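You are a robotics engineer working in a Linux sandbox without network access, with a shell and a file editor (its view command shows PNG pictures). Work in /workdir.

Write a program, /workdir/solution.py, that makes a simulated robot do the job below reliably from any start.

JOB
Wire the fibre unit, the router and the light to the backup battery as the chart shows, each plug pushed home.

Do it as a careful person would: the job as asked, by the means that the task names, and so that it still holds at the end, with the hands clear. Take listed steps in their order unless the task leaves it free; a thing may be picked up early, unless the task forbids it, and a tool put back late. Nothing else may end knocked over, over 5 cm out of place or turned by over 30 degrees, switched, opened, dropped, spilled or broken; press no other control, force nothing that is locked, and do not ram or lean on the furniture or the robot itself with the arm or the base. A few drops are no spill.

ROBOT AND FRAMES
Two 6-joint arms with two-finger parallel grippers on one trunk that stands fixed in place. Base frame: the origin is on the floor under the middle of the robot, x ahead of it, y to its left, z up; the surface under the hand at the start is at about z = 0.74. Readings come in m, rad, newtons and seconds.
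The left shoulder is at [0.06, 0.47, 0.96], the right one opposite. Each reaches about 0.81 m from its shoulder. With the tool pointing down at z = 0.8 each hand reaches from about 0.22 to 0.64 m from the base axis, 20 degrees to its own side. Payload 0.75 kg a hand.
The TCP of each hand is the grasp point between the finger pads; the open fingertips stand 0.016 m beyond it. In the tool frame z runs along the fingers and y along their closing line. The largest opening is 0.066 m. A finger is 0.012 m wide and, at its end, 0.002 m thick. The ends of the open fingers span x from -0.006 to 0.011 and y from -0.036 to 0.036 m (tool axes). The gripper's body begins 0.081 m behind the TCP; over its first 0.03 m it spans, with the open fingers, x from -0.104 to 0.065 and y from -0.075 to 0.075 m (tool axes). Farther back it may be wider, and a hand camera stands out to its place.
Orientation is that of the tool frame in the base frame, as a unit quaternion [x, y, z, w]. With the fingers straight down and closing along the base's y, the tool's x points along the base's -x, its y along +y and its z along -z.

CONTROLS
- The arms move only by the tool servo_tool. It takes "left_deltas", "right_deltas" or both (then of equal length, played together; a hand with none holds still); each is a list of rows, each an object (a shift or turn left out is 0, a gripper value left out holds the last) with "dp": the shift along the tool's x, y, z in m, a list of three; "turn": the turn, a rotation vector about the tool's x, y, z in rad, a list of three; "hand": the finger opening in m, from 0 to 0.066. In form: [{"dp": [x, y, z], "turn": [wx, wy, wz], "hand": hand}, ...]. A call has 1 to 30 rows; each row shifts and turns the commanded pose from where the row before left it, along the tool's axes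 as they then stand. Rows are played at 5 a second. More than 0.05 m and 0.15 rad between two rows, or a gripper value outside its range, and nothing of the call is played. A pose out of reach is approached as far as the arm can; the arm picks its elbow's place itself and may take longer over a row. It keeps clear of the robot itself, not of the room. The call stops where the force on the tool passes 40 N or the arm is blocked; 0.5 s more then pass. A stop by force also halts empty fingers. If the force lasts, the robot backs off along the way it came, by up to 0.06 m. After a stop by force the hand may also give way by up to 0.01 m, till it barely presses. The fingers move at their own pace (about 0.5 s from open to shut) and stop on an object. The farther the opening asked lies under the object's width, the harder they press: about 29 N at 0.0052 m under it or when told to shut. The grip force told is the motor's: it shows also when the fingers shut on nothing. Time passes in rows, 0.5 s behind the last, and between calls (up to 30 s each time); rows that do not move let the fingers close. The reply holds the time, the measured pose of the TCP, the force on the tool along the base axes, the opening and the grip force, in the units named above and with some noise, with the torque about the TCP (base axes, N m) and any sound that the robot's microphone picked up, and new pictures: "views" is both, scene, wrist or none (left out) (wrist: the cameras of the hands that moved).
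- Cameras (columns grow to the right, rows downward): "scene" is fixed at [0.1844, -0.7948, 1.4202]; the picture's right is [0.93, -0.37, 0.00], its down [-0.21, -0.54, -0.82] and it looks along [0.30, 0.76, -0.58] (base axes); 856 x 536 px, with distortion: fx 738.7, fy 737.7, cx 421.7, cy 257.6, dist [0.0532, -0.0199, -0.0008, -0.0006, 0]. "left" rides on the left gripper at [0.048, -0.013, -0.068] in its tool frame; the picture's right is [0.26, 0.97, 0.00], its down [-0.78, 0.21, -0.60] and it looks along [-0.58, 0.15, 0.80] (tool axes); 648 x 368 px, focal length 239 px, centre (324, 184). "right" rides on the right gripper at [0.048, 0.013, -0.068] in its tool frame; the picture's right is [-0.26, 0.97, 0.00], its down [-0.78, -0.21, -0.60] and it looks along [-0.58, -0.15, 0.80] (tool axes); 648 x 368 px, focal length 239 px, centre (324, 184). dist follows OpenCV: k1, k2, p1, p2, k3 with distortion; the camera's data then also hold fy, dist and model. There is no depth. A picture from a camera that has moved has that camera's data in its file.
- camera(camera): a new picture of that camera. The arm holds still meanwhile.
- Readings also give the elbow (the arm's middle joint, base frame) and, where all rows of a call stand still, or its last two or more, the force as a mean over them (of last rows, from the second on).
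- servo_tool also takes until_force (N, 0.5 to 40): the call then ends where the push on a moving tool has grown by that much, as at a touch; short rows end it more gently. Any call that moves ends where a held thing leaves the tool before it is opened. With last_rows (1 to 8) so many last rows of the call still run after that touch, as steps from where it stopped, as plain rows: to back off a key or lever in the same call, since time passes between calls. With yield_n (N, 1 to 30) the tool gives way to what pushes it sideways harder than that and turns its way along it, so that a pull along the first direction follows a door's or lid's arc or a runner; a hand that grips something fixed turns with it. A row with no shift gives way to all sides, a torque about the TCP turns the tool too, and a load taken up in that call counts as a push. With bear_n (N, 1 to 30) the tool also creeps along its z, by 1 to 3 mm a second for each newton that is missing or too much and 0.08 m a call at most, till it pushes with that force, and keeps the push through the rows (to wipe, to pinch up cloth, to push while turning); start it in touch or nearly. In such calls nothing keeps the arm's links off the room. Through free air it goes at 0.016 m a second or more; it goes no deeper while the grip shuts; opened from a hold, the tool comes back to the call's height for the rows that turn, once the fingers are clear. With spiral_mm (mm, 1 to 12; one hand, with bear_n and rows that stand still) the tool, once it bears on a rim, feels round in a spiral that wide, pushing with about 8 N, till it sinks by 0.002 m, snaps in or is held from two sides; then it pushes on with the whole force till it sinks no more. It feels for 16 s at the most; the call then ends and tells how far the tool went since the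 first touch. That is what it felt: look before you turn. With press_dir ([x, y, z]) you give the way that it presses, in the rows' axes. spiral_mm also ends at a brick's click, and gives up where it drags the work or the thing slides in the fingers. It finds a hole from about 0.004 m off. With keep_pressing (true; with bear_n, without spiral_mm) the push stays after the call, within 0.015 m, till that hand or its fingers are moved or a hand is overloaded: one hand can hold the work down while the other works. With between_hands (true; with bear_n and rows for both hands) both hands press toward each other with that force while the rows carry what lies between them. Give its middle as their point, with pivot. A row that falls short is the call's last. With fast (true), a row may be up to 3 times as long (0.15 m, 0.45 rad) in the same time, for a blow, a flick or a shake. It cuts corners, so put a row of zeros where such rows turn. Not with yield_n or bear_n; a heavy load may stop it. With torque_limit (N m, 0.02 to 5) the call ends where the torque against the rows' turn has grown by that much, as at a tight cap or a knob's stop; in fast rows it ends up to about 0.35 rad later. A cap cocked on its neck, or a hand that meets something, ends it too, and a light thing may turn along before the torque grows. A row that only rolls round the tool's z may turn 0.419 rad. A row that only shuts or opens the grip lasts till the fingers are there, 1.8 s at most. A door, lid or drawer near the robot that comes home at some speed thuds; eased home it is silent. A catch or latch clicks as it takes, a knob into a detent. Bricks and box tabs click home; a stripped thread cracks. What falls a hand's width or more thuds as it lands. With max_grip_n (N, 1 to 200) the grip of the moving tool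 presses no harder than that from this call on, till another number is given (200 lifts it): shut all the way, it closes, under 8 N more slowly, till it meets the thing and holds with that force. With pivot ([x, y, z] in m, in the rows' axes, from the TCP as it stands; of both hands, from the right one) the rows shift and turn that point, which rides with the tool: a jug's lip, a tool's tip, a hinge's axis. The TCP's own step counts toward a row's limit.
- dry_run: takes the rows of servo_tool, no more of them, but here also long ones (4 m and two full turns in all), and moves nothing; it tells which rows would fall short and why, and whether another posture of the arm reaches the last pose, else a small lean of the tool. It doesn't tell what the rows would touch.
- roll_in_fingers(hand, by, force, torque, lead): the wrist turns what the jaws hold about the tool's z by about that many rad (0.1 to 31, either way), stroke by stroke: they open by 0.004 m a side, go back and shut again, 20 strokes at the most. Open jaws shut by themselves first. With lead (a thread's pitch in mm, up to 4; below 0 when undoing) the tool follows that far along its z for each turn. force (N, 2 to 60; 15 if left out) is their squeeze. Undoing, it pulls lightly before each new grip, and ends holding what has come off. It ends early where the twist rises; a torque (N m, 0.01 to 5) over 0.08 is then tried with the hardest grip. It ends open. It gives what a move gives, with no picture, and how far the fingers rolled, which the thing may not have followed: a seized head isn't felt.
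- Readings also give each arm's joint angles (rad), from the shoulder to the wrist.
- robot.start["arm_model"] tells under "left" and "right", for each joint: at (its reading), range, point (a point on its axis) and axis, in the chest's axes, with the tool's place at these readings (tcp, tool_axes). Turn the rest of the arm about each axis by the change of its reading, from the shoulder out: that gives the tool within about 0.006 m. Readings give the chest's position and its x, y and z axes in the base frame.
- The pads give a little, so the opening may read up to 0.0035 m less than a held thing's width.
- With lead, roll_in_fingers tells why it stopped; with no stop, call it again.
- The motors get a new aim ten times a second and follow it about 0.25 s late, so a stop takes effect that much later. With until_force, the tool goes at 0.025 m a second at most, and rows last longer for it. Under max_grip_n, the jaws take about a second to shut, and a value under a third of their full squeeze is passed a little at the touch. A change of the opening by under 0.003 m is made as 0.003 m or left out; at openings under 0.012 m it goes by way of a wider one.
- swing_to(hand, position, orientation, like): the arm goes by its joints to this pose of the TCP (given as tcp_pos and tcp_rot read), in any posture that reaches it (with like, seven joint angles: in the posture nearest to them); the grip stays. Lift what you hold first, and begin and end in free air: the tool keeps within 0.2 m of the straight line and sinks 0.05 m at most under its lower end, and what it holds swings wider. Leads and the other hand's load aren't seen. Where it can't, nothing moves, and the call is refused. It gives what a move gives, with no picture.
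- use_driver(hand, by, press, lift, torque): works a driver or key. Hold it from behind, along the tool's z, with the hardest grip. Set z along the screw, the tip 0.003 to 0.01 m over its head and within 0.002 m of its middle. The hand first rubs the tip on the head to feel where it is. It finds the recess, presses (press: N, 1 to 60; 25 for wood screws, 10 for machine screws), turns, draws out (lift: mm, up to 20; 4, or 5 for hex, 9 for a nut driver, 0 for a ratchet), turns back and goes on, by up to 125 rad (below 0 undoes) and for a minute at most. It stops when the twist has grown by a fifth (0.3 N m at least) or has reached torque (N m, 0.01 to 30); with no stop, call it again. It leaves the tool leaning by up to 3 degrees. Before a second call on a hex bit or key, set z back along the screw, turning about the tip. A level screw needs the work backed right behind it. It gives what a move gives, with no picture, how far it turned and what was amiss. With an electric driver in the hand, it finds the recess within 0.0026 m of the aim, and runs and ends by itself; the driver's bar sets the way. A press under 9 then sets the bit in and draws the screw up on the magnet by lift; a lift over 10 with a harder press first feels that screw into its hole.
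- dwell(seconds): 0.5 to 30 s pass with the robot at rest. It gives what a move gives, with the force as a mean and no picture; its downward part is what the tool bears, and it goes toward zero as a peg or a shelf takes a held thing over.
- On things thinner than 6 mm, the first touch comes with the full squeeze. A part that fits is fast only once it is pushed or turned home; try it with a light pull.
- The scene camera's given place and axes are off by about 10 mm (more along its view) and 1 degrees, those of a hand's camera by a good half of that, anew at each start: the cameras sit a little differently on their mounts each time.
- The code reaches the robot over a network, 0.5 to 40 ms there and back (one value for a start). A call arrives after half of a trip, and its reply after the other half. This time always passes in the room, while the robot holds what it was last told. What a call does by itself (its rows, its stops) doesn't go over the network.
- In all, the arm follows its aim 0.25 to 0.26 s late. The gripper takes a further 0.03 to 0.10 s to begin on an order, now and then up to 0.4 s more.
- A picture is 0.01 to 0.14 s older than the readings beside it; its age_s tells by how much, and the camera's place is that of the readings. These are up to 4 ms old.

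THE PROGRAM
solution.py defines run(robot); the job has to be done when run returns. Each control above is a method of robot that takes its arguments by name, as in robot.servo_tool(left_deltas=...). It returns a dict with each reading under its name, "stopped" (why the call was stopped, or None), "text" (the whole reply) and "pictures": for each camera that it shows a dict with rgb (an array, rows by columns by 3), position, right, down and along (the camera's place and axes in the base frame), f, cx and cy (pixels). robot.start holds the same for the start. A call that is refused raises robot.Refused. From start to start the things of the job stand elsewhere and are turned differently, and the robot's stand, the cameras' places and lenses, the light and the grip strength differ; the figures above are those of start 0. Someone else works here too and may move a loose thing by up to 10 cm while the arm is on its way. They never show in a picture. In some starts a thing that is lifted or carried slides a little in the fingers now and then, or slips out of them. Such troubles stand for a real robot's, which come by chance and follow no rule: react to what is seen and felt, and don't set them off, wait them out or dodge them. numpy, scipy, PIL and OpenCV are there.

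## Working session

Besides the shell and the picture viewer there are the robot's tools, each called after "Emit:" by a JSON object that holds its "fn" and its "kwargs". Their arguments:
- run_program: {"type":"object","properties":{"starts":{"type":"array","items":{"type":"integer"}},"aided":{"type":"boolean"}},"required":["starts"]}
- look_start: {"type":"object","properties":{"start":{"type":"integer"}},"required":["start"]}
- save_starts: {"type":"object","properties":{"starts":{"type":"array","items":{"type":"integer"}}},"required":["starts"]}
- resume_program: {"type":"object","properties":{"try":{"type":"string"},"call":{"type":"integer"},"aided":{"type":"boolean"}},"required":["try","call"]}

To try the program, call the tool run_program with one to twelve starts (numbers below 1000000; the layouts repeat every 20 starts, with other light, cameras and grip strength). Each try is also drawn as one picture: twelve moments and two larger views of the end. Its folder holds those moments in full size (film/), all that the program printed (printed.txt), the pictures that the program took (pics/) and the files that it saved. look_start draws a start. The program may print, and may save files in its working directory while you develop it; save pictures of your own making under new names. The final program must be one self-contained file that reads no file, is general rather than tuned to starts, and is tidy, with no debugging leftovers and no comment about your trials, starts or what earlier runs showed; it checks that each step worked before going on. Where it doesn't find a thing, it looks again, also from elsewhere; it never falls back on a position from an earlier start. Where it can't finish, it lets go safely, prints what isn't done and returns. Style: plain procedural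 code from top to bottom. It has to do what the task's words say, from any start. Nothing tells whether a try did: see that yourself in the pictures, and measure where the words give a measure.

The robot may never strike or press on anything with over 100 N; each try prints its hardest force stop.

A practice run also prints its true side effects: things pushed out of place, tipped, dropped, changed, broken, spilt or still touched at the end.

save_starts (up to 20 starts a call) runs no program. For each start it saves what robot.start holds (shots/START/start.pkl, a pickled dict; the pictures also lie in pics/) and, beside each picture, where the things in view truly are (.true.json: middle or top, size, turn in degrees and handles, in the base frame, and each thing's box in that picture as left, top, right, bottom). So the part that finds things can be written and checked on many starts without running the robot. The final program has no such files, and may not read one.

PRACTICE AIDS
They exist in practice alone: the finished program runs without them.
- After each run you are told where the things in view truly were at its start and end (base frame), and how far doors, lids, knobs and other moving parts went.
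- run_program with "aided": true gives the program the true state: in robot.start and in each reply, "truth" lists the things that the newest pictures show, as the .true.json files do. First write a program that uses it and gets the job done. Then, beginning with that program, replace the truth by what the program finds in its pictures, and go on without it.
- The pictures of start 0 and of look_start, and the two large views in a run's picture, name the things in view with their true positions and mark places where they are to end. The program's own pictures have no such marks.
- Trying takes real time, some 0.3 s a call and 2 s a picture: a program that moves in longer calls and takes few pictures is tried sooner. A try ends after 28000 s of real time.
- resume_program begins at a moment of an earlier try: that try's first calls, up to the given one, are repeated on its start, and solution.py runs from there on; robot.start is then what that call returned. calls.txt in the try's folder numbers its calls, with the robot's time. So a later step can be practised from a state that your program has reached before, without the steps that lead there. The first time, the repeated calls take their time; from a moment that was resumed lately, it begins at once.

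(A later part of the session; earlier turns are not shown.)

```bash
cd /workdir/dev; cat v_arm.py v_see.py
```

```text
# ---------------------------------------------------------------- the arms
# The joints' readings are off by fixed amounts. Each arm keeps a belief of those, of the row's place in the
# base frame and of a small local error, and every picture of the row corrects it. All goals are true poses
# of the tool in the row's frame.
JOINTS = [0, 1, 3, 4, 5, 6]
ROW, OFFSETS, LOCAL = slice(0, 4), slice(4, 10), slice(10, 16)
FIRST_BELIEF = np.r_[0.55, 0.0, 0.74, np.zeros(13)]
FIRST_DOUBT = np.r_[0.06, 0.06, 0.004, 0.02, 0.015, 0.015, 0.015, 0.04, 0.04, 0.05, [0.0012] * 3, [0.006] * 3]
PLAY = np.array([0.004, 0.016, 0.007, 0.003, 0.003, 0.003])  # how far friction lets each joint trail its aim
STIFFNESS = np.array([125, 265, 330, 70, 150, 20])  # N m per rad
WIDE = 0.066


def new_arm(robot, hand, filled):
    start = robot.start
    model = start['arm_model'][hand]
    chest = frame(start['chest position'], np.transpose(start['chest axes']))
    arm = dict(robot=robot, hand=hand, side=1 if hand == 'left' else -1,
               at=np.array(model['at'])[JOINTS], limits=np.array(model['range'])[JOINTS],
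               points=carry(chest, model['point'])[JOINTS], axes=unit(np.array(model['axis'])[JOINTS]) @ chest[:3, :3].T,
               tool=chest @ frame(model['tcp'], np.transpose(model['tool_axes'])),
               belief=FIRST_BELIEF.copy(), doubt=np.diag(FIRST_DOUBT ** 2), play=PLAY.copy(), lean=np.zeros(6),
               heard='', held=None, filled=filled)
    take_readings(arm, start)
    picture = start['pictures'][hand]
    camera = frame(picture['position'], np.transpose([picture['right'], picture['down'], picture['along']]))
    arm.update(aim=arm['joints'], looked_from=tool_pose(arm), mount=inv(camera) @ forward(arm, arm['joints'])[0])
    return arm


def forward(arm, joints):
    """The tool's pose in the base frame at these joint angles, and its derivative."""
    turn, shift, axes, points = np.eye(3), np.zeros(3), [], []
    for axis, point, angle in zip(arm['axes'], arm['points'], joints - arm['at']):
        axes.append(turn @ axis)
        points.append(turn @ point + shift)
        turn = turn @ cv2.Rodrigues(axis * angle)[0]
        shift = points[-1] - turn @ point
    pose = np.r_[np.c_[turn, shift], [[0, 0, 0, 1]]] @ arm['tool']
    return pose, np.c_[np.cross(axes, pose[:3, 3] - points), axes].T


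def inverse(arm, pose, joints):
    """The joint angles near the given ones that put the tool at a pose in the base frame, or None."""
    for _ in range(25):
        now, slope = forward(arm, joints)
        miss = np.r_[pose[:3, 3] - now[:3, 3], cv2.Rodrigues(pose[:3, :3] @ now[:3, :3].T)[0].ravel()]
        if np.abs(miss).max() < 2e-5:
            return joints
        step = np.linalg.solve(slope.T @ slope + 1e-6 * np.eye(6), slope.T @ miss)
        joints = np.clip(joints + step / max(1, np.abs(step).max() / 0.4), *arm['limits'].T)
    return None


def take_readings(arm, reply):
    hand = arm['hand']
    joints = np.array(reply[hand + '_joint angles'])[JOINTS]
    pose, slope = forward(arm, joints)
    miss = np.r_[reply[hand + '_tcp_pos'] - pose[:3, 3], 0, 0, 0]
    arm['joints'] = joints + np.linalg.solve(slope.T @ slope + 1e-4 * np.eye(6), slope.T @ miss)
    arm['width'] = reply[hand + '_grip_width']
    arm['force'] = np.array(reply[hand + '_contact_force'])


def row_pose(belief):
    return frame(belief[:3], (0, 0, belief[3]))


def tool_pose(arm, belief=None):
    belief = arm['belief'] if belief is None else belief
    return inv(row_pose(belief)) @ forward(arm, arm['joints'] + belief[OFFSETS])[0] @ twist(belief[LOCAL])


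def joints_for(arm, pose, near):
    """The readings at which the tool truly stands at a pose, or None."""
    belief = arm['belief']
    joints = inverse(arm, row_pose(belief) @ pose @ inv(twist(belief[LOCAL])), near + belief[OFFSETS])
    return None if joints is None else joints - belief[OFFSETS]


def hand_pose(position, yaw=0.0, tilt=0.0, roll=0.0):
    """The fingers pointing down, tilted toward the heading yaw and rolled about it, with the camera behind."""
    return frame(position, Rotation.from_euler('ZXY', (yaw, roll, np.pi - tilt)).as_matrix())


def shifted(pose, shift):
    return frame(shift) @ pose


def between(first, last, step, angle):
    """Poses along the straight way from one pose to another, without the first."""
    shift, turn = last[:3, 3] - first[:3, 3], untwist(inv(first) @ last)[3:]
    count = int(max(np.linalg.norm(shift) / step, np.linalg.norm(turn) / angle)) + 1
    return [shifted(first @ frame(turn=turn * t), shift * t) for t in np.arange(1, count + 1) / count]


def through(poses, step=0.025, angle=0.1):
    return [pose for first, last in zip(poses, poses[1:]) for pose in between(first, last, step, angle)]


def servo(arm, rows, **options):
    reply = arm['robot'].servo_tool(**{arm['hand'] + '_deltas': rows}, **options)
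    take_readings(arm, reply)
    arm['heard'] += str(reply.get('heard') or '')
    if reply['stopped']:
        arm.update(aim=arm['joints'], lean=np.zeros(6))
    return reply


def drive(arm, poses, grip=None, free=True, load=0.0, **options):
    """Take the tool through poses, leading each joint by its play; in free air, learn that play."""
    joints, lean, aims = arm['joints'], arm['lean'], [arm['aim']]
    goal, driven = joints, np.zeros(6, bool)
    for pose in poses:
        goal = joints_for(arm, pose, goal)
        if goal is None:
            raise Trouble('a pose is out of reach')
        moves = np.abs(goal - joints) > 0.0012
        lean = np.where(moves, np.sign(goal - joints), lean)
        joints, driven = np.where(moves, goal, joints), driven | moves
        aims.append(np.where(moves, goal + lean * arm['play'], aims[-1]) if free else goal + lean * arm['play'] + load / STIFFNESS)
    aimed = through([forward(arm, aim)[0] for aim in aims], 0.048, 0.145)
    steps = [untwist(inv(a) @ b) for a, b in zip([forward(arm, aims[0])[0]] + aimed, aimed)]
    rows = [{'dp': step[:3].tolist(), 'turn': step[3:].tolist()} for step in steps] + [{}] * free
    if grip is not None:
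        rows[0]['hand'] = grip
    arm.update(aim=aims[-1], lean=lean)
    for first in range(0, len(rows), 30):
        reply = servo(arm, rows[first:first + 30], **options)
        if reply['stopped']:
            return reply
    if free:
        short = np.clip(joints - arm['joints'], -0.03, 0.03) * driven * 0.4
        arm.update(aim=arm['aim'] - short, play=np.clip(arm['play'] + lean * short, 0.001, 0.04))
    return reply


def move(arm, *poses, step=0.025, grip=None, **options):
    """Go through free air by straight lines."""
    reply = drive(arm, through([tool_pose(arm), *poses], step), grip, **options)
    if reply['stopped']:
        raise Trouble(reply['stopped'])


def set_grip(arm, width):
    servo(arm, [{'hand': width}, {}])


# ---------------------------------------------------------------- looking

def silhouette(view, pose, parts, margin=2):
    mask = np.zeros(view['rgb'].shape[:2], np.uint8)
    for corners, radius in parts:
        points = carry(pose, corners)
        ahead, behind = points[points[:, 2] > 0.004], points[points[:, 2] <= 0.004]
        if not len(ahead):
            continue
        points = np.vstack([ahead] + [ahead + (far - ahead) * (0.004 - ahead[:, 2:]) / (far[2] - ahead[:, 2:]) for far in behind])
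        hull = cv2.convexHull(np.round(points[:, :2] / points[:, 2:] * view['f'] + view['centre']).astype(np.int32))
        cv2.fillConvexPoly(mask, hull, 1)
        cv2.polylines(mask, [hull], True, 1, int(2 * (margin + radius * view['f'] / max(ahead[:, 2].mean(), 0.05))) + 1)
    return mask > 0


def look(arm, hidden=()):
    """A picture of the hand's camera; clear marks what neither the fingers nor the hidden parts cover."""
    picture = servo(arm, [{}], views='wrist')['pictures'][arm['hand']]
    view = dict(rgb=cv2.GaussianBlur(picture['rgb'].astype(np.float32), (0, 0), 0.6), f=picture['f'],
                centre=np.array([picture['cx'], picture['cy']]) - 0.5)
    view['inside'] = np.pad(np.ones(np.subtract(view['rgb'].shape[:2], 4), np.float32), 2)
    view['clear'] = view['inside'] * ~silhouette(view, arm['mount'], finger_parts(arm['width']) + list(hidden))
    view['colours'] = lead_colours(view['rgb'])
    return view


def camera_pose(arm, belief=None):
    """The row's frame as the hand's camera sees it."""
    return arm['mount'] @ inv(tool_pose(arm, belief))


def find_mount(arm):
    """Find how the camera sits on the hand from the fingers' outline at two openings."""
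    given, eye = arm['mount'], inv(arm['mount'])[:3, 3]
    shots = []
    for width in (0.022, 0.05):
        set_grip(arm, width)
        view = look(arm)
        shots.append((dict(view, clear=view['inside']), arm['width'], cv2.GaussianBlur(tones(view['rgb'])[..., 0], (0, 0), 1.5)))

    def score(poses):
        total = 0
        for view, width, brightness in shots:
            rows = finger_outline(eye, width)
            outer, inner = (sample(brightness, project(view, carry(poses, rows[:, :3] + gap * rows[:, 3:6]))) for gap in (0.0015, -0.0015))
            total = total + np.clip(outer - inner, -1, 1).mean(1) / len(shots)
        return total

    spread = np.array([0.005] * 3 + [0.008] * 3)
    pose = search_pose(score, given, spread, eye, rounds=14, count=300)
    prior, doubt, shares = given, np.diag(spread ** 2), []
    for view, width, _ in shots:
        fit = fit_outline(view, prior, doubt, lambda seen_from: finger_outline(seen_from, width), (4, 3, 2, 1.5, 1, 1), pose, eye)
        pose = prior = fit['pose']
        doubt = np.linalg.inv(np.linalg.inv(doubt) + fit['information'])
        shares.append(fit['share'])
    if min(shares) > 0.6:
        arm['mount'] = pose
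    return min(shares) > 0.6


def find_row(arm, view):
    """Seek the row all over the table, without a belief of where it stands."""
    places = np.array(list(itertools.product(np.arange(0.44, 0.68, 0.008), np.arange(-0.16, 0.161, 0.008))))
    arm['belief'] = FIRST_BELIEF.copy()
    shifts = inv(tool_pose(arm)) @ twist(np.c_[places - FIRST_BELIEF[:2], np.zeros((len(places), 4))])
    likeness = row_likeness(view, camera_pose(arm))
    scores = np.max([likeness(arm['mount'] @ frame(turn=(0, 0, roll)) @ shifts) for roll in (-0.08, 0, 0.08)], 0)
    for _ in range(4):
        place = places[scores.argmax()]
        scores[np.linalg.norm(places - place, axis=1) < 0.03] = -1
        arm.update(belief=np.r_[place, FIRST_BELIEF[2:]], doubt=np.diag(np.r_[0.015, 0.015, FIRST_DOUBT[2:]] ** 2))
        if sight_row(arm, view, 0.88):
            return True
    return False


def sight_row(arm, view, least_share=0.6):
    """Correct the arm's belief by the devices in a picture; tells whether they were recognised."""
    moved = untwist(inv(arm['looked_from']) @ tool_pose(arm))
    keep = np.ones(16)
    keep[LOCAL] = np.exp(-0.08 - np.linalg.norm(moved[:3]) / 0.25 - np.linalg.norm(moved[3:]) / 1.5)
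    belief = arm['belief'] * keep
    doubt = arm['doubt'] * np.outer(keep, keep) + np.diag((1 - keep ** 2) * FIRST_DOUBT ** 2)
    prior, pivot = camera_pose(arm, belief), tool_pose(arm, belief)[:3, 3]
    view = dict(view, clear=view['clear'] * ~silhouette(view, prior, plugged_parts(arm['filled']), 3))

    def change(pose):
        return untwist(frame(-pivot) @ inv(prior) @ pose @ frame(pivot))

    slope = np.transpose([change(camera_pose(arm, belief + 1e-5 * step)) / 1e-5 for step in np.eye(16)])
    spread = slope @ doubt @ slope.T
    fit = fit_outline(view, prior, spread, row_outline, (4, 3, 2, 1.5, 1, 1), None, pivot)
    for attempt in range(4):
        if fit['share'] > least_share / 3 + 0.62 or fit['amount'] < 15:
            break
        start = search_pose(row_likeness(view, prior), prior, spread * 2, pivot, seed=attempt) if attempt % 2 == 0 else fit['pose']
        reaches = (10, 8, 6, 4, 3, 2, 1.5, 1, 1)[2 * (attempt % 2 == 0):]
        fit = max(fit, fit_outline(view, prior, spread, row_outline, reaches, start, pivot), key=lambda f: f['share'])
    recognised = fit['share'] > least_share and fit['amount'] > 15
    if recognised:
        belief = belief + doubt @ slope.T @ np.linalg.solve(spread, change(fit['pose']))
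        gain = doubt @ slope.T @ fit['information'] @ np.linalg.inv(np.eye(6) + spread @ fit['information'])
        doubt = doubt - gain @ slope @ doubt
    arm.update(belief=belief, doubt=(doubt + doubt.T) / 2)
    arm['looked_from'] = tool_pose(arm)
    return recognised


def fit_plug(view, lead, prior, spread, hiders=()):
    """Fit a plug's pose in the camera's frame; hiders are parts, in that frame, that may cover it."""
    def in_sight(pose, points):
        return ~np.any([np.zeros(len(points), bool)] + [covered(np.zeros(3), part, carry(pose, points), 0.008) for part in hiders], 0)

    def outlines(eye):
        rows = plug_outline(eye, lead)
        return rows[in_sight(start, rows[:, :3])]

    likeness = cv2.GaussianBlur(view['colours'][lead], (0, 0), 1.2) * view['clear']
    body, _, boot, _ = PLUG_PARTS[lead]
    rows = outline(inv(prior)[:3, 3], body, 0.01, behind=[boot])
    inner = np.r_[rows[:, :3] - 0.002 * rows[:, 3:6], [(x, 0, 0) for x in np.linspace(-0.042, -0.004, 20)]]
    outer = rows[:, :3] + 0.002 * rows[:, 3:6]
    inner, outer = inner[in_sight(prior, inner)], outer[in_sight(prior, outer)]

    def score(poses):
        return sample(likeness, project(view, carry(poses, inner))).mean(1) - sample(likeness, project(view, carry(poses, outer))).mean(1)

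    start = search_pose(score, prior, spread, PLUG_MIDDLE)
    fits = [fit_outline(view, prior, spread, outlines, (4, 3, 2, 1.5, 1, 1), pose, PLUG_MIDDLE) for pose in (start, prior)]
    fits = [dict(fit, likeness=score(fit['pose'][None])[0]) for fit in fits]
    return max(fits, key=lambda fit: fit['share'] + fit['likeness'])


def sight_plug(arm, view, lead, guess, spread):
    """Fit a plug near a guessed pose in the row's frame."""
    camera = camera_pose(arm)
    fit = fit_plug(view, lead, camera @ guess, spread)
    return dict(fit, pose=inv(camera) @ fit['pose'])


def sight_held(arm, view, lead, held):
    """Fit the plug between the fingers, in the tool's frame; if it isn't found as it was, it may have slid."""
    eye = inv(arm['mount'])[:3, 3]
    fingers = [(carry(arm['mount'], corners), 0.0) for corners, _ in finger_parts(arm['width'])[:2]
               if lead == 'black' or corners[0, 1] * eye[1] > 0]
    still, slid = (fit_plug(dict(view, clear=view['inside']), lead, arm['mount'] @ held, spread, fingers)
                   for spread in ((0.002, 0.0004, 0.002, 0.01, 0.04, 0.012), (0.005, 0.0004, 0.005, 0.015, 0.2, 0.02)))
    fit = slid if slid['share'] + slid['likeness'] > still['share'] + still['likeness'] + 0.15 else still
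    return dict(fit, pose=inv(arm['mount']) @ fit['pose'])


TABLE = np.stack(np.meshgrid(np.arange(-0.3, 0.08, 0.002), np.arange(-0.58, 0.58, 0.002), 0.008, indexing='ij'), -1)[:, :, 0]
PATCH = np.array([(x, y, 0) for x in range(-52, 30) for y in range(-26, 27)]) / 1000
ON_PLUG = np.array([(x, y, 0) for x in (-4, -10, -16, -22) for y in (-3, 3)] + [(x, 0, 0) for x in range(-50, -28, 4)]) / 1000
OFF_PLUG = np.array([(x, 0, 0) for x in (13, 17, 21)] + [(x, side * y, 0) for x, y in ((-7, 16), (-20, 16), (-40, 10), (-46, 10)) for side in (-1, 1)]) / 1000


def look_at_table(arm):
    """A picture in which the devices, and the plugs in their sockets, are blanked out."""
    view = look(arm)
    sight_row(arm, view)
    camera = camera_pose(arm)
    return dict(view, camera=camera, clear=view['clear'] * ~silhouette(view, camera, DEVICE_PARTS + TALL_PARTS + plugged_parts(arm['filled'])))


def overlap(view, lead, pose):
    """How well a plug's shape at a pose in the camera's frame agrees with its colour; what is hidden counts against it."""
    body, tip, boot, cable = PLUG_PARTS[lead]
    eye = inv(pose)[:3, 3]
    pixels = project(view, carry(pose, PATCH))
    seen = sample(view['clear'], pixels)
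    colour = sample(view['colours'][lead], pixels) * seen
    millimetre = 0.001 / np.linalg.norm(eye)
    shape = covered(eye, body, PATCH) | covered(eye, boot, PATCH)
    around = np.any([covered(eye, part, PATCH, 6 * millimetre) for part in (body, tip, boot)], 0) & (PATCH[:, 0] > -0.04)
    around &= ~np.any([covered(eye, part, PATCH, millimetre) for part in (body, tip, boot, cable)], 0)
    return colour[shape].sum() / (shape.sum() + (colour + 0.4 * (1 - seen))[around].sum() + 1)


def find_plugs(view, lead):
    """The plugs of a lead that a picture shows lying on the table."""
    camera = view['camera']
    eye = inv(camera)[:3, 3]
    colour = view['colours'][lead] * view['clear']
    near = np.linalg.norm(TABLE - eye, axis=2) < min(0.45, 2.2 * eye[2])
    flat = sample(colour, project(view, carry(camera, TABLE))) * near
    blobs = cv2.blur(flat, (6, 6)) - cv2.blur(flat, (21, 21))
    tries = np.array([(x, y, 0, 0, 0, yaw) for yaw in np.radians(np.arange(0, 360, 10))
                      for x in np.arange(-0.008, 0.009, 0.002) for y in np.arange(-0.008, 0.009, 0.002)])
    plugs = []
    while blobs.max() > 0.5 and len(plugs) < 4:
        place = TABLE[np.unravel_index(blobs.argmax(), blobs.shape)]
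        blobs[np.linalg.norm(TABLE - place, axis=2) < 0.03] = 0
        poses = camera @ frame((*place[:2], BODY_HEIGHT / 2)) @ twist(tries) @ inv(frame(PLUG_MIDDLE))
        on, off = (sample(colour, project(view, carry(poses, points))).mean(1) for points in (ON_PLUG, OFF_PLUG))
        match = on - off
        best = match.argmax()
        reverse = np.where(np.cos(tries[:, 5] - tries[best, 5]) < 0, match, -1).argmax()
        fits = [dict(fit_plug(view, lead, poses[k], (0.003, 0.003, 0.002, 0.05, 0.05, 0.12)), outline=match[k])
                for k in (best, reverse) if match[k] > match[best] - 0.15 and overlap(view, lead, poses[k]) > 0.4]
        for fit in fits:
            fit.update(lead=lead, overlap=overlap(view, lead, fit['pose']), pose=inv(camera) @ fit['pose'])
            fit['merit'] = fit['overlap'] * np.sqrt(fit['share'] * max(fit['outline'], 0))
        plugs += sorted(fits, key=lambda fit: -fit['merit'])[:1]
    return [plug for plug in plugs if plug['merit'] > 0.45]


def colours_at(views, points):
    """How much each point has each lead's colour in the picture that shows it best, and whether any shows it."""
    colours, nearest = np.zeros((len(PLUGS),) + points.shape[:-1]), np.full(points.shape[:-1], np.inf)
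    for view in views:
        seen_at = carry(view['camera'], points)
        pixels = project(view, seen_at)
        distance = np.where(sample(view['clear'], pixels) > 0.99, np.linalg.norm(seen_at, axis=-1), np.inf)
        colours = np.where(distance < nearest, [sample(view['colours'][lead], pixels) for lead in PLUGS], colours)
        nearest = np.minimum(nearest, distance)
    return dict(zip(PLUGS, colours)), np.isfinite(nearest)


def clutter(views, points, but):
    """How much each point is taken by leads other than the one named, from 0 to 1."""
    colours, seen = colours_at(views, points)
    return np.where(seen, np.max([colours[lead] for lead in PLUGS if lead != but], 0), 0.3)


def trace_cables(views, ends):
    """For each lead with two known ends: the line of its cable over the table, and the leads that lie across it."""
    colours, seen = colours_at(views, TABLE * (1, 1, 0.4))
    cells = np.arange(seen.size).reshape(seen.shape)
    steps = ((0, 1), (1, 0), (1, 1), (1, -1))
    first = np.tile(cells[:-1, 1:-1].ravel(), len(steps))
    second = np.concatenate([np.roll(cells, np.negative(step), (0, 1))[:-1, 1:-1].ravel() for step in steps])
    places, cables = TABLE.reshape(-1, 3)[:, :2], {}
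    for lead, pair in ends.items():
        toll = np.where(seen, 1 + 25 * (1 - np.max(list(colours.values()), 0)) + 6 * (1 - colours[lead]), 8).ravel()
        lengths = np.linalg.norm(places[first] - places[second], axis=1) * (toll[first] + toll[second])
        start, end = (np.linalg.norm(places - point[:2], axis=1).argmin() for point in pair)
        before = dijkstra(csr_matrix((lengths, (first, second)), (seen.size, seen.size)), False, start, True)[1]
        line = [end]
        while before[line[-1]] >= 0:
            line.append(before[line[-1]])
        cables[lead] = dict(line=places[line], under=[other for other in PLUGS if other != lead and colours[other].ravel()[line].max() > 0.7])
    return cables
```

```bash
cd /workdir/dev; cat v_plan.py
```

```text
# ---------------------------------------------------------------- planning
CARRY_HEIGHT = 0.06
BESIDE_PLUG = np.array([(x, side * y, -3) for x in range(-28, -3, 4) for y in (10, 13, 16) for side in (-1, 1)]) / 1000
UNDER_FINGERS = np.array([(x, side * y, -3) for x in range(-25, -4, 2) for y in range(2, 10) for side in (-1, 1)]) / 1000  # from the body's side
OBSTACLES = np.array([(corners.min(0) - radius, corners.max(0) + radius) for corners, radius in DEVICE_PARTS + TALL_PARTS]
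                     + [((0.11, -0.6, 0), (0.4, 0.3, 0.3))])  # the last one stands for the chart
HAND_BODY = np.r_[[(x, y, z) for x in np.linspace(-0.104, 0.065, 10) for y in np.linspace(-0.075, 0.075, 9) for z in (-0.081, -0.111)],
                  [(x, y, z) for x, z in ((0.035, -0.076), (0.048, -0.064), (0.066, -0.056)) for y in (-0.035, 0, 0.035)]]


def heading(pose):
    return np.arctan2(pose[1, 0], pose[0, 0])


def level(pose, height=None):
    return frame((*pose[:2, 3], pose[2, 3] if height is None else height), (0, 0, heading(pose)))


def opening(lead):
    return PLUGS[lead][0] + 0.012


def grasp(lead, tilt, roll=0.0, lift=0.0):
    """The tool's pose in the frame of a plug on the table, with the fingers' ends just clear of the table."""
    tool = hand_pose((0, 0, 0), 0, tilt)
    front, middle, rear = carry(tool, [(x, 0, 0.016) for x in (-0.006, 0.0025, 0.011)])
    height = -0.0057 - min(front[2], rear[2]) + opening(lead) / 2 * abs(np.sin(roll)) + lift
    return frame(turn=(roll, 0, 0)) @ shifted(tool, (-0.015 - middle[0] - (middle[2] + height) * np.tan(tilt), 0, height))


def backed(pose, distance):
    return pose @ frame((0, 0, -distance))


def is_clear(arm, poses, width):
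    """Whether the hand keeps off the devices and the plugs in them, and its body off the table, at all these poses."""
    plugs = [carry(socket_pose(name), ((-0.04, -0.008, -0.007), (0, 0.008, 0.007))) for name in arm['filled']]
    obstacles = np.array([*OBSTACLES, *plugs])
    wedges = [corners for corners, _ in finger_parts(width)]
    fingers = np.vstack([c[:4] + (c[4:] - c[:4]) * t for c in wedges[:2] for t in np.linspace(0, 1, 9)] + wedges[2:])
    for points, margin in ((fingers, 0.003), (HAND_BODY, 0.007)):
        points = carry(np.array(poses), points).reshape(-1, 1, 3)
        if ((points > obstacles[:, 0] - margin) & (points < obstacles[:, 1] + margin)).all(2).any():
            return False
    return points[..., 2].min() > 0.015


def strain(arm, poses):
    """How near the arm comes to its limits on the way through these poses; infinite where it can't go."""
    joints, worst = arm['at'], 0.0
    for pose in through([hand_pose(poses[0][:3, 3], 0, 0.2)] * 2 + list(poses), 0.15, 0.5):
        joints = joints_for(arm, pose, joints)
        if joints is None:
            return np.inf
        room = min(np.min(joints - arm['limits'][:, 0]), np.min(arm['limits'][:, 1] - joints))
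        worst = max(worst, (0.3 - room) / 0.2, (1.15 - joints[2]) / 0.45, (0.45 - joints[4]) / 0.3)
    return worst ** 2 if worst < 1 else np.inf


def approach(plug, hold):
    """The tool's way down onto a plug."""
    tool = plug @ hold
    first = backed(tool, 0.07) @ frame((0.015, 0, 0))
    return [shifted(first, (0, 0, 0.16 - first[2, 3])), first, backed(tool, 0.03), tool]


def carry_route(plug, goal):
    """The poses of a plug on its way from where it lies to above a goal."""
    lifted = shifted(plug, (0, 0, CARRY_HEIGHT - plug[2, 3]))
    toward = np.clip(goal[1, 3] - plug[1, 3], -0.03, 0.03)
    return [lifted, shifted(lifted, (min(0, -0.1 - plug[0, 3]), toward, 0)), shifted(goal, (0, 0, CARRY_HEIGHT - goal[2, 3]))]


def move_cost(arm, lead, plug, tilt, roll, stops):
    """The strain of picking a plug up in this way and taking it through stops; infinite where that can't be done."""
    down = approach(plug, grasp(lead, tilt, roll))
    held = inv(grasp(lead, tilt))
    way = [down[-1]] + [pose @ inv(held) for pose in carry_route(down[-1] @ held, stops[0]) + stops]
    if not (is_clear(arm, through(down), opening(lead)) and is_clear(arm, through(way, 0.03, 0.2), PLUGS[lead][0]) and is_clear(arm, way[-1:], opening(lead))):
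        return np.inf
    return strain(arm, down + way[1:])


def plan_insertion(arms, plug, name, grasp_rolls=(0, -0.15, 0.15)):
    """The easiest way to take a plug straight to a socket, or None."""
    lead, best = SOCKETS[name][1], None
    for arm in arms:
        rolls = (0, 0.2, 0.4, 0.6) if lead in ROUND else (0,)
        ways = sorted((8 * (tilt - 0.47) ** 2 + 3 * abs(roll) + seat_roll, tilt, roll, -arm['side'] * seat_roll)
                      for tilt in (0.27, 0.37, 0.47, 0.57, 0.67) for roll in grasp_rolls for seat_roll in rolls)
        for cost, tilt, roll, seat_roll in ways:
            stops = [socket_pose(name, gap, seat_roll) for gap in (0.06, -0.002)]
            wrist = carry(row_pose(arm['belief']) @ stops[1] @ grasp(lead, tilt), (0, 0, -0.2))
            if (best is None or cost < best['cost']) and np.linalg.norm(wrist - arm['points'][1]) < 0.6:
                cost += move_cost(arm, lead, plug, tilt, roll, stops)
                if cost < (best['cost'] if best else np.inf):
                    best = dict(arm=arm, lead=lead, plug=plug, socket=name, tilt=tilt, roll=roll, seat_roll=seat_roll, cost=cost)
    return best


def partner(name):
    return next(other for other in SOCKETS if other != name and SOCKETS[other][1] == SOCKETS[name][1])


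def plan_shift(arms, plug, name, views):
    """A way to lay a plug down on a free spot from which it can be taken to its socket, or None."""
    lead, y = SOCKETS[name][1], SOCKETS[name][0]
    end = np.sign(y - SOCKETS[partner(name)][0])
    spots = []
    for x, across, turn in itertools.product(np.arange(-0.11, -0.2, -0.02), np.arange(-0.3, 0.31, 0.02), (0.6, 1.0, 1.4)):
        spot = frame((x, y + across, BODY_HEIGHT / 2), (0, 0, end * turn))
        cord = np.linalg.norm(carry(spot, (-0.04, 0, 0)) - socket_pose(partner(name), 0.04)[:3, 3])
        away = np.linalg.norm(spot[:2, 3] - plug[:2, 3])
        if away > 0.02 and (partner(name) not in arms[0]['filled'] or cord < CABLES[lead] - 0.035):
            spots.append((spot, 4 * away + 2 * abs(across) + 0.3 * abs(untwist(inv(level(plug)) @ spot)[5])))
    if not spots:
        return None
    around = np.r_[BESIDE_PLUG, BESIDE_PLUG * (2, 1.5, 1) + (0.02, 0, 0), ON_PLUG]
    costs = [cost for _, cost in spots] + 8 * clutter(views, carry(np.array([spot for spot, _ in spots]), around), lead).mean(1)
    ways = sorted((abs(tilt - 0.3) + 2 * abs(roll), tilt, roll) for tilt in (0.5, 0.3, 0.1, -0.1) for roll in (0, -0.15, 0.15, -0.3, 0.3, -0.45, 0.45))
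    picks = []
    for arm in arms:
        downs = ((tilt, roll, approach(plug, grasp(lead, tilt, roll))) for _, tilt, roll in ways)
        fit = ((tilt, roll) for tilt, roll, down in downs if is_clear(arm, through(down), opening(lead)) and strain(arm, down) < 1)
        picks += [(arm, tilt, roll) for tilt, roll in itertools.islice(fit, 2)]
    for k in np.argsort(costs)[:150]:
        spot = spots[k][0]
        for arm, tilt, roll in picks:
            if move_cost(arm, lead, plug, tilt, roll, [spot]) < 0.7:
                onward = plan_insertion(arms, spot, name, (0,))
                if onward and onward['cost'] < 1.2:
                    return dict(arm=arm, lead=lead, plug=plug, socket=name, tilt=tilt, roll=roll, spot=spot)
                break
    return None


def tangling(name, loose, cables):
    """How much the leads would tangle if this socket got its plug now."""
    y, lead = SOCKETS[name][:2]
    way = np.linspace(carry(loose[name], PLUG_MIDDLE)[:2], (-0.06, y), 100)
    above = [cables[other]['line'] for other in cables if lead in cables and other in cables[lead]['under']]
    cost = 3 * sum(np.linalg.norm(line[:, None] - way, axis=2).min() < 0.004 for line in above)  # it would wrap round these
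    for other, plug in loose.items():
        goal, other_lead = SOCKETS[other][:2]
        if other_lead != lead and min(plug[1, 3], goal) - 0.03 < y < max(plug[1, 3], goal) + 0.03:  # that one would wrap round it
            line = cables[other_lead]['line'] if other_lead in cables else plug[None, :2, 3]
            cost += 25 * (0.16 + line[np.abs(line[:, 1] - y) < 0.035, 0].max(initial=-0.16))
    return cost


def next_step(arms, plugs, views, setbacks):
    """Choose the plug to handle next and the way to do it, or None."""
    filled, loose, ends = arms[0]['filled'], {}, {}
    for lead in PLUGS:
        names = [name for name in SOCKETS if SOCKETS[name][1] == lead]
        found = sorted((plug['pose'] for plug in plugs if plug['lead'] == lead), key=lambda pose: -pose[1, 3])
        empty = [name for name in names if name not in filled]
        loose.update(zip(empty[len(empty) > len(found) > 0 and heading(found[0]) < 0:], found))
        pair = [carry(loose.get(name, socket_pose(name, 0.03)), PLUG_MIDDLE) for name in names if name in loose or name in filled]
        if len(pair) == 2:
            ends[lead] = pair
    cables = trace_cables(views, ends)
    costs = {}
    for name, plug in loose.items():
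        crowded = clutter(views, carry(plug, BESIDE_PLUG), SOCKETS[name][1]).mean()
        fold = np.linalg.norm(loose[partner(name)][:2, 3] - socket_pose(name, 0.06)[:2, 3]) if partner(name) in loose else 1
        costs[name] = tangling(name, loose, cables) + 8 * crowded + 8 * max(0, 0.2 - fold) - 0.4 * (partner(name) in filled) + 0.8 * setbacks[name]
    best, least = None, np.inf
    for name in sorted(costs, key=costs.get):
        step = plan_insertion(arms, level(loose[name]), name) if costs[name] < least and setbacks[name] % 3 < 2 else None
        if step is None and costs[name] + 0.6 < least:
            step = plan_shift(arms, level(loose[name]), name, views)
        if step and costs[name] + 0.4 * step.get('cost', 1.5) < least:
            best, least = step, costs[name] + 0.4 * step.get('cost', 1.5)
    return best
```

```bash
cd /workdir/dev; cat v_job.py; cat hooks.py trace.py sum.py dv.py
```

```text
# ---------------------------------------------------------------- the work
# Stands are poses of the left hand in the row's frame (x, y, z, heading, tilt); the right hand mirrors them.
PARKED = (-0.2, 0.42, 0.2, 0.0, 0.0)
SURVEYS = ((-0.21, 0.2, 0.17, -0.25, -0.3), (-0.18, 0.04, 0.17, 0.0, 0.0), (-0.06, 0.32, 0.23, -0.25, -0.3))
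OTHER_SURVEYS = ((-0.12, 0.4, 0.17, 0.0, -0.2), (-0.13, 0.25, 0.15, 1.2, 0.0), (-0.13, 0.2, 0.15, -1.2, 0.0),
                 (-0.12, 0.08, 0.14, 0.0, 0.25), (-0.2, 0.0, 0.14, 0.0, 0.1), (-0.22, 0.3, 0.15, 0.0, -0.1))
BEARINGS = ((-0.13, 0.22, 0.11, -0.3, 0.4), (-0.13, 0.12, 0.1, 0.7, 0.35), (-0.13, 0.09, 0.11, -0.9, 0.3))
AIMS = np.array([(0, 0), (0, -1.6), (0, 1.6), (1.6, 0), (-1.6, 0), (0, -3), (0, 3)]) / 1000  # where a hole is sought
SNAGGED = 22  # N; a carried lead that pulls harder than this is caught on something
HOME = 0.002  # a plug that stands out farther than this is not home


def stand(arm, x, y, z, yaw, tilt):
    return hand_pose((x, y * arm['side'], z), yaw * arm['side'], tilt)


def travel(arm, pose, grip=None):
    """Go to a pose above everything, turning the hand by way of straight ahead."""
    here = tool_pose(arm)
    way = [shifted(here, (0, 0, 0.155 - here[2, 3]))] if here[2, 3] < 0.125 else []
    if abs(heading(here @ frame(turn=(0, 0, np.pi))) - heading(pose @ frame(turn=(0, 0, np.pi)))) > 2:
        way.append(hand_pose((*(here[:2, 3] + pose[:2, 3]) / 2, 0.17), 0, 0.2))
    move(arm, *way, pose, step=0.03, grip=grip)


def park(arm):
    travel(arm, stand(arm, *PARKED), WIDE)


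def get_bearings(arm):
    """Find the camera's mount, the row of devices and the errors of the joints."""
    for x, y, z, tilt in ((-0.24, 0.2, 0.19, -0.2), (-0.21, 0.35, 0.16, -0.3), (-0.22, 0.1, 0.14, -0.3)):
        travel(arm, stand(arm, x, y, z, 0, tilt))
        if find_mount(arm):
            break
    for place in ((0.36, 0.12, 0.92), (0.33, 0.05, 0.96), (0.38, 0.22, 0.95), (0.36, 0.1, 0.9)):
        travel(arm, inv(row_pose(arm['belief'])) @ stand(arm, *place, 0, 0.35), WIDE)
        if find_row(arm, look(arm)):
            recognised = 0
            for pose in BEARINGS:
                move(arm, stand(arm, *pose))
                recognised += sight_row(arm, look(arm), 0.8)
            if recognised > 1:
                return
    raise Trouble('the devices were not found')


def survey(arms, stands):
    """Pictures of the table from above, each with the loose plugs that it shows."""
    leads = {SOCKETS[name][1] for name in SOCKETS if name not in arms[0]['filled']}
    views = []
    for arm in arms:
        for pose in (stand(arm, *place) for place in stands):
            if joints_for(arm, pose, arm['at']) is not None:
                travel(arm, pose, WIDE)
                view = look_at_table(arm)
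                views.append(dict(view, plugs=[plug for lead in leads for plug in find_plugs(view, lead)]))
        park(arm)
    return views


def loose_plugs(views, filled):
    """The best sighting of each plug that is not yet in a socket."""
    plugs = []
    for plug in sorted((plug for view in views for plug in view['plugs']), key=lambda plug: -plug['merit']):
        same = [other for other in plugs if other['lead'] == plug['lead']]
        wanted = sum(SOCKETS[name][1] == plug['lead'] and name not in filled for name in SOCKETS)
        if len(same) < wanted and all(np.linalg.norm(carry(plug['pose'], PLUG_MIDDLE) - carry(other['pose'], PLUG_MIDDLE)) > 0.04 for other in same):
            plugs.append(plug)
    return plugs


def choose_step(arms, setbacks):
    """Look over the table, from more sides if need be, and choose what to do next."""
    filled = arms[0]['filled']
    views = survey(arms, SURVEYS)
    plugs = loose_plugs(views, filled)
    step = next_step(arms, [plug for plug in plugs if plug['merit'] > 0.6], views, setbacks)
    if step is None or setbacks[step['socket']] > 1:
        views += survey(arms, OTHER_SURVEYS)
        step = next_step(arms, loose_plugs(views, filled), views, setbacks)
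    return step


def close_on(arm, lead, plug, tilt):
    """Close the fingers on a plug and make sure that they hold it and nothing else."""
    set_grip(arm, 0.0)
    if abs(arm['width'] - PLUGS[lead][0] + 0.001) > 0.002:
        raise Trouble(f'the fingers did not close on the {lead} plug')
    seen = inv(tool_pose(arm)) @ plug
    arm['held'] = frame((seen[0, 3], 0, seen[2, 3]), inv(grasp(lead, tilt))[:3, :3])


def pick_up(arm, step):
    lead, plug = step['lead'], step['plug']
    hold = grasp(lead, step['tilt'], step['roll'])
    above, first = approach(plug, hold)[:2]
    travel(arm, above, opening(lead))
    move(arm, first)
    fit = sight_plug(arm, look_at_table(arm), lead, plug, (0.005, 0.005, 0.002, 0.05, 0.05, 0.08))
    for distance, spread in ((0.03, (0.003, 0.003, 0.003, 0.05, 0.05, 0.05)), (0.016, (0.002, 0.002, 0.002, 0.05, 0.05, 0.03)), (0, None)):
        if fit['likeness'] < 0.4 or fit['share'] < 0.5:
            raise Trouble(f'the {lead} plug is no longer where it was seen')
        plug = level(fit['pose'])
        if not is_clear(arm, [backed(plug @ hold, distance), plug @ hold], opening(lead) - 0.004):
            raise Trouble(f'the {lead} plug lies too near the devices')
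        if distance:
            move(arm, backed(plug @ hold, distance), step=0.012)
            view = dict(look(arm), camera=camera_pose(arm))
            fit = sight_plug(arm, view, lead, plug, spread)
    if clutter([view], carry(plug, UNDER_FINGERS + np.sign(UNDER_FINGERS) * (0, PLUGS[lead][0] / 2, 0)), lead).round().mean() > 0.03:
        hold = grasp(lead, step['tilt'], step['roll'], np.clip(0.011 - plug[2, 3], 0, 2 * CABLE_RADIUS))  # stay above the other cable
    move(arm, backed(plug @ hold, 0.01), step=0.005)
    drive(arm, through([tool_pose(arm), plug @ hold], 0.004), free=False)
    if tool_pose(arm)[2, 3] > (plug @ hold)[2, 3] + 0.004:
        raise Trouble(f'something lies in the way beside the {lead} plug')
    close_on(arm, lead, plug, step['tilt'])


def check_held(arm, lead):
    """Look at the plug in the fingers, which may have slid, and at the devices."""
    parts = [(carry(arm['held'], corners), radius + 0.001) for corners, radius in PLUG_PARTS[lead]]
    view = look(arm, parts)
    if arm['width'] < PLUGS[lead][0] - 0.004:
        raise Trouble(f'the {lead} plug slipped out of the fingers')
    fit = sight_held(arm, view, lead, arm['held'])
    if fit['share'] > 0.55:
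        arm['held'] = fit['pose']
    sight_row(arm, view)


def carry_to(arm, lead, goal):
    """Take the held plug to above a goal."""
    route = carry_route(tool_pose(arm) @ arm['held'], goal)
    move(arm, route[0] @ inv(arm['held']), step=0.015)
    check_held(arm, lead)
    move(arm, *(pose @ inv(arm['held']) for pose in route[1:]), step=0.02, until_force=SNAGGED)


def lay_down(arm, lead, spot):
    move(arm, shifted(spot, (0, 0, 0.012)) @ inv(arm['held']), step=0.015)
    drive(arm, through([tool_pose(arm), shifted(spot, (0, 0, 0.001)) @ inv(arm['held'])], 0.004), free=False)
    release(arm, lead)


def release(arm, lead):
    set_grip(arm, opening(lead))
    arm['held'] = None
    move(arm, shifted(backed(tool_pose(arm), 0.02), (0, 0, 0.015)), step=0.012)


def press(arm, goal, force):
    """Aim the held plug at a pose and add a push along its axis that has no sideways part."""
    tool, slope = forward(arm, arm['joints'])
    push, lever = force * tool[:3, :3] @ arm['held'][:3, 0], tool[:3, :3] @ arm['held'][:3, 3]
    return drive(arm, [goal @ inv(arm['held'])], free=False, load=slope.T @ np.r_[push, np.cross(lever, push)])


def has_entered(arm, lead):
    return (tool_pose(arm) @ arm['held'])[0, 3] + PLUGS[lead][1] > 0.004


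def push_in(arm, lead, seat):
    """Push the plug on with growing force; tells whether it was heard to snap home."""
    snaps, force, stalls = arm['heard'].count('snap'), 0, 0
    for _ in range(30):
        if stalls > 3 or force > 16 and not has_entered(arm, lead):
            break
        before = inv(seat) @ tool_pose(arm) @ arm['held']
        line = before if has_entered(arm, lead) or force > 4 else frame((before[0, 3], 0, 0))
        reply = press(arm, seat @ line @ frame((0.002, 0, 0), (0, 0.02 * (-1) ** stalls * (stalls > 0), 0)), force)
        gain = (inv(seat) @ tool_pose(arm) @ arm['held'])[0, 3] - before[0, 3]
        if arm['heard'].count('snap') > snaps:
            press(arm, tool_pose(arm) @ arm['held'] @ frame((0.001, 0, 0)), 8)
            break
        if arm['width'] < PLUGS[lead][0] - 0.004 or before[0, 3] > 0.006:
            break
        if reply['stopped']:
            force, stalls = force - 4, stalls + 1
        elif gain < 0.001 and np.linalg.norm(arm['force']) > 35:
            stalls += 1
        elif gain < 0.001:
            force += 4 if np.linalg.norm(arm['force']) < 30 else 2
    arm['lean'] = np.zeros(6)
    press(arm, tool_pose(arm) @ arm['held'], 0)
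    return arm['heard'].count('snap') > snaps


def insert(arm, step):
    """Bring the held plug into its socket and let go; tells whether it snapped home."""
    lead, name = step['lead'], step['socket']
    seat = socket_pose(name, 0, step['seat_roll'])

    def go(gap, across=0.0, up=0.0):
        move(arm, shifted(seat, (-PLUGS[lead][1] - gap, across, up)) @ inv(arm['held']), step=0.01)

    carry_to(arm, lead, socket_pose(name, 0.06, step['seat_roll']))
    go(0.035, up=0.004)
    check_held(arm, lead)
    for across, up in AIMS:
        go(0.016)
        check_held(arm, lead)
        if not is_clear(arm, [shifted(seat, (-0.006, 0, 0)) @ inv(arm['held'])], PLUGS[lead][0]):
            raise Trouble(f'the {lead} plug has slid too far in the fingers')
        for gap in (0.009, 0.004, 0.001):
            go(gap, across, up)
        snapped = push_in(arm, lead, shifted(seat, (0, across, up)))
        if not snapped:
            check_held(arm, lead)
        if snapped or has_entered(arm, lead):
            release(arm, lead)
            return snapped
        move(arm, tool_pose(arm) @ arm['held'] @ frame((-0.012, 0, 0)) @ inv(arm['held']), step=0.006)
    raise Trouble(f'the {lead} plug did not enter {name}')


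def plug_in_socket(arm, step):
    """The pose of the plug in a socket by a close look, or None if none is seen there."""
    seat = socket_pose(step['socket'], 0.001, step['seat_roll'])
    for side in (0, 0.02):
        move(arm, shifted(backed(seat @ grasp(step['lead'], step['tilt']), 0.04), (0, side * arm['side'], 0)), grip=0.045)
        view = look(arm)
        sight_row(arm, view)
        fit = sight_plug(arm, view, step['lead'], seat, (0.004, 0.0007, 0.0007, 0.1, 0.05, 0.04))
        if fit['share'] > 0.6 and fit['likeness'] > 0.15:
            return fit['pose']
    return None


def see_home(arm, step, snapped):
    """Check that a plug is home, and push it again from a new grip if it stands out."""
    lead, name = step['lead'], step['socket']
    arm['filled'].pop(name, None)
    for _ in range(4):
        plug = plug_in_socket(arm, step)
        if snapped if plug is None else plug[0, 3] > -HOME:
            arm['filled'][name] = step
            return
        if plug is None:
            break
        tool = plug @ frame((-0.002, 0, 0)) @ grasp(lead, step['tilt'])
        move(arm, backed(tool, 0.025), grip=opening(lead))
        move(arm, tool, step=0.006)
        close_on(arm, lead, plug, step['tilt'])
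        snapped = push_in(arm, lead, socket_pose(name, 0, step['seat_roll']))
        release(arm, lead)
    raise Trouble(f'the {lead} plug is not home in {name}')


def recover(arm, lead):
    """Lay down whatever the hand holds and rise clear."""
    if arm['held'] is not None and arm['width'] > 0.006:
        plug = tool_pose(arm) @ arm['held']
        back = np.clip(arm['picked_at'] - plug[:3, 3], -0.04, 0.04)
        spot = shifted(level(plug, BODY_HEIGHT / 2), (min(back[0], -0.09 - plug[0, 3]), back[1], 0))
        move(arm, shifted(spot, (0, 0, plug[2, 3])) @ inv(arm['held']), step=0.012)
        lay_down(arm, lead, spot)
    else:
        release(arm, lead)


def attempt(arm, step, action):
    """Do one action with a plug; after a mishap, let go safely. Tells whether it went well."""
    try:
        action(arm, step)
        return True
    except Trouble as trouble:
        print(trouble)
    try:
        recover(arm, step['lead'])
    except Trouble:
        release(arm, step['lead'])
    return False


def handle(arm, step):
    """Take a loose plug to its socket, or to a better spot on the table."""
    arm['picked_at'] = step['plug'][:3, 3]
    pick_up(arm, step)
    if 'spot' in step:
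        carry_to(arm, step['lead'], step['spot'])
        lay_down(arm, step['lead'], step['spot'])
    else:
        see_home(arm, step, insert(arm, step))


def inspect(arms):
    """Look at every filled socket; a plug that has come out counts as loose again."""
    undisturbed = not any('pop' in arm['heard'] for arm in arms)
    for arm in arms:
        arm['heard'] = ''
        steps = [step for step in arm['filled'].values() if step['arm'] is arm]
        for step in sorted(steps, key=lambda step: -arm['side'] * SOCKETS[step['socket']][0]):
            travel(arm, backed(socket_pose(step['socket']) @ grasp(step['lead'], step['tilt']), 0.09))
            attempt(arm, step, lambda arm, step: see_home(arm, step, undisturbed))
        park(arm)


def wire(arms):
    filled, setbacks = arms[0]['filled'], dict.fromkeys(SOCKETS, 0)
    park(arms[1])
    for arm in arms:
        get_bearings(arm)
        park(arm)
    for _ in range(30):
        step = choose_step(arms, setbacks)
        if step is None:
            raise Trouble('no loose plug was found that a hand can take')
        name = step['socket']
        if not attempt(step['arm'], step, handle) or 'spot' in step and setbacks[name] % 3 == 2:
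            setbacks[name] += 1
        park(step['arm'])
        if len(filled) == len(SOCKETS) or any('pop' in arm['heard'] for arm in arms):
            inspect(arms)
        if len(filled) == len(SOCKETS):
            return


def run(robot):
    filled = {}
    arms = [new_arm(robot, hand, filled) for hand in ('left', 'right')]
    try:
        wire(arms)
    except (Trouble, robot.Refused) as trouble:
        print(trouble)
    missing = [name for name in SOCKETS if name not in filled]
    print('Not wired: ' + ', '.join(missing) if missing else 'All eight plugs are home.')


# ================================================================ development harness (not part of the final program)
import pickle, time, traceback, copy, types
np.set_printoptions(precision=4, suppress=True, linewidth=220, legacy="1.25")
LOG = []; OUT = open('out.txt', 'w', buffering=1); TRUTH = {}
def say(*a):
    print(len(LOG) - 1, *a, file=OUT)
def mm(pose):
    return np.r_[pose[:3, 3] * 1e3, np.degrees(Rotation.from_matrix(pose[:3, :3]).as_euler('ZYX'))].round(1)
def wrap(robot):
    LOG.append(['start', {}, robot.start, ''])
    def caller(name):
        def call(**kw):
            r = getattr(robot, name)(**kw)
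            LOG.append([name, kw, r, ''])
            odd = {k: v for k, v in r.items() if not k.startswith(('left', 'right', 'chest', 'text', 'truth', 'pictures', 'clock', 'taken', 'stops so', 'stopped in')) and v is not None}
            if odd: say('   >', name, str(odd)[:150])
            return r
        return call
    return types.SimpleNamespace(start=robot.start, Refused=robot.Refused, **{n: caller(n) for n in ('servo_tool', 'camera', 'dry_run', 'swing_to', 'dwell')})
def tag(t): LOG[-1][3] = t
def snap(arm): return copy.deepcopy(dict({k: v for k, v in arm.items() if k != 'robot'}, filled={n: {k: v for k, v in st.items() if k != 'arm'} for n, st in arm['filled'].items()}))
NOTES = []
def note(kind, arm, **kw): NOTES.append(dict(kind=kind, index=len(LOG) - 1, arm=snap(arm), **kw))
_run = run
def run(robot):
    t = time.time()
    try:
        _run(wrap(robot))
    except BaseException:
        say(traceback.format_exc()); print(traceback.format_exc()[-400:])
    say('real', round(time.time() - t), 'cpu', round(time.process_time()))
    pickle.dump(LOG, open('log.pkl', 'wb')); pickle.dump(NOTES, open('notes.pkl', 'wb'))


def true_plugs(arm):
    for n, kw, r, t in LOG[::-1]:
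        if r.get('pictures') and 'truth' in r:
            return [t for t in r['truth'] if 'plug' in t['name']]
    return []
def traced(name, show):
    f = globals()[name]
    def g(*a, **k):
        try:
            out = f(*a, **k)
        except Trouble as e:
            if not getattr(e, 'said', 0): say('TROUBLE', name, e); e.said = 1
            raise
        show(out, *a, **k)
        return out
    globals()[name] = g
def _pose(p): return ' '.join(f'{v:.1f}' for v in mm(p))
traced('find_mount', lambda o, arm: say('mount', arm['hand'], o))
traced('get_bearings', lambda o, arm: say('bearings', arm['belief'][:4], np.degrees(arm['belief'][4:10]).round(1)))
traced('look', lambda o, arm, hidden=(): note('look', arm))
traced('look_at_table', lambda o, arm: (tag('table'), note('table', arm)))
traced('loose_plugs', lambda o, *a: say('SURVEY t', LOG[-1][2]['clock'], ' | '.join(f"{p['lead']} {p['pose'][0,3]*1e3:.0f} {p['pose'][1,3]*1e3:.0f} {np.degrees(heading(p['pose'])):.0f} m{p['merit']:.2f}" for p in sorted(o, key=lambda p: p['lead']))))
traced('trace_cables', lambda o, *a: any(k['under'] for k in o.values()) and say(' cables', {l: k['under'] for l, k in o.items() if k['under']}))
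traced('next_step', lambda o, *a: say('STEP', o and (o['arm']['hand'], {k: (round(float(v), 2) if isinstance(v, (float, int)) else v if isinstance(v, str) else _pose(v)) for k, v in o.items() if k not in ('arm', 'lead')}), 'cpu', round(time.process_time())))
traced('sight_plug', lambda o, arm, view, lead, guess, spread: (tag('plug'), note('plug', arm, lead=lead, guess=guess, spread=spread, pose=o['pose']), say(' plug', _pose(o['pose']), f"s{o['share']:.2f} l{o['likeness']:.2f}")))
traced('sight_held', lambda o, arm, view, lead, held: (tag('held'), note('held', arm, lead=lead, held=held, pose=o['pose']), say(' held tip', _pose(inv(held @ frame((.01, 0, 0))) @ o['pose'] @ frame((.01, 0, 0))), f"s{o['share']:.2f} l{o['likeness']:.2f}")))
traced('sight_row', lambda o, arm, *a: o or arm['held'] is None or (tool_pose(arm) @ arm['held'])[2, 3] > .05 or say(' row not recognised'))
traced('close_on', lambda o, arm, lead, plug, tilt: say(' closed', arm['width'], 'off', _pose(inv(plug) @ tool_pose(arm) @ inv(grasp(lead, tilt))), arm['force']))
TR = []
traced('press', lambda o, arm, goal, force: TR.append((force, tool_pose(arm) @ arm['held'], np.linalg.norm(arm['force']), 'heard' in o)))
def _push(o, arm, lead, seat):
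    y0 = min((s[0] for s in SOCKETS.values()), key=lambda y: abs(y - seat[1, 3]))
    say(' push', lead, o, ' '.join(f"{f}:{p[0,3]*1e3:.1f}{'*' * h}" for f, p, n, h in TR), f'max {max(t[2] for t in TR):.0f}', 'yz', [(round((p[1, 3] - y0) * 1e3, 1), round((p[2, 3] - SOCKET_HEIGHT) * 1e3, 1)) for f, p, n, h in (TR[0], TR[len(TR) // 2], TR[-1])])
    note('push', arm, lead=lead, trace=list(TR), y0=y0, out=o); TR.clear()
traced('push_in', _push)
for _n in ('pick_up', 'insert', 'carry_to', 'lay_down', 'recover', 'see_home', 'wire'): traced(_n, lambda *a, **k: None)
import sys,glob,re
for d in sorted(glob.glob(f'/workdir/runs/{sys.argv[1]}*')):
    o=[]
    for l in open(d+'/out.txt'):
        i=l.split()[0] if l.split() else ''
        if ' STEP ' in l:
            m=re.search(r"\('(\w+)'.*'socket': '([^']+)'",l);o.append(f"| {i} {m[1][0].upper()} {m[2].replace(' ','')}{' SHIFT' if 'spot' in l else ''}" if m else f'| {i} NONE')
        elif ' push ' in l:o.append(('ok' if ' True ' in l else 'MISS')+re.search(r'max (\d+)',l)[1])
        elif 'TROUBLE' in l:o.append(f'[{i} '+l.split('TROUBLE')[1].strip()[:70]+']')
        elif "'pop'" in l or 'thud' in l:o.append(f'<{i} {l.split("heard")[1][2:20].strip()}>')
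        elif 'Error' in l or ' real ' in l:o.append(l.strip()[:100])
    print(d.split('/')[-1],*o)
# dev viewing helpers: exec the solution parts
import pickle,sys,glob
for f in('v_core','v_row','v_plug','v_arm','v_see','v_plan'): exec(open(f'/workdir/dev/{f}.py').read())
np.set_printoptions(precision=4, suppress=True, linewidth=220)
def mm(pose): return np.r_[pose[:3, 3] * 1e3, np.degrees(Rotation.from_matrix(pose[:3, :3]).as_euler('ZYX'))].round(1)
def load(run):
    d=glob.glob(f'/workdir/runs/{run}*')[0]
    return pickle.load(open(d+'/log.pkl','rb')),pickle.load(open(d+'/notes.pkl','rb'))
def mkview(L,i,arm,hidden=()):
    picture=L[i][2]['pictures'][arm['hand']]
    view = dict(raw=picture['rgb'],rgb=cv2.GaussianBlur(picture['rgb'].astype(np.float32), (0, 0), 0.6), f=picture['f'],centre=np.array([picture['cx'], picture['cy']]) - 0.5)
    view['inside'] = np.pad(np.ones(np.subtract(view['rgb'].shape[:2], 4), np.float32), 2)
    view['clear'] = view['inside'] * ~silhouette(view, arm['mount'], finger_parts(arm['width']) + list(hidden))
    view['colours']=lead_colours(view['rgb'])
    return view
def tile(view,c,z,size,sets,label='',gamma=.7):
    w,h=size;c=np.array(c);M=np.array([[-z,0,w/2+z*c[0]],[0,-z,h/2+z*c[1]]])
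    im=cv2.warpAffine(view['raw'],M,(w,h),flags=cv2.INTER_CUBIC);im=(255*(im/255.)**gamma).astype(np.uint8)[:,:,::-1].copy()
    for pts,col in sets:
        for u in project(view,pts):cv2.circle(im,tuple(np.round((-(u-c)*z+(w/2,h/2))*16).astype(int)),16,col,-1,cv2.LINE_AA,4)
    cv2.putText(im,label,(4,14),0,.5,(0,255,255),1);return im
def sheet(T,cols,name='a'):
    while len(T)%cols:T.append(T[0]*0)
    cv2.imwrite(f'/workdir/tmp/{name}.png',np.vstack([np.hstack(T[i:i+cols]) for i in range(0,len(T),cols)]))
```

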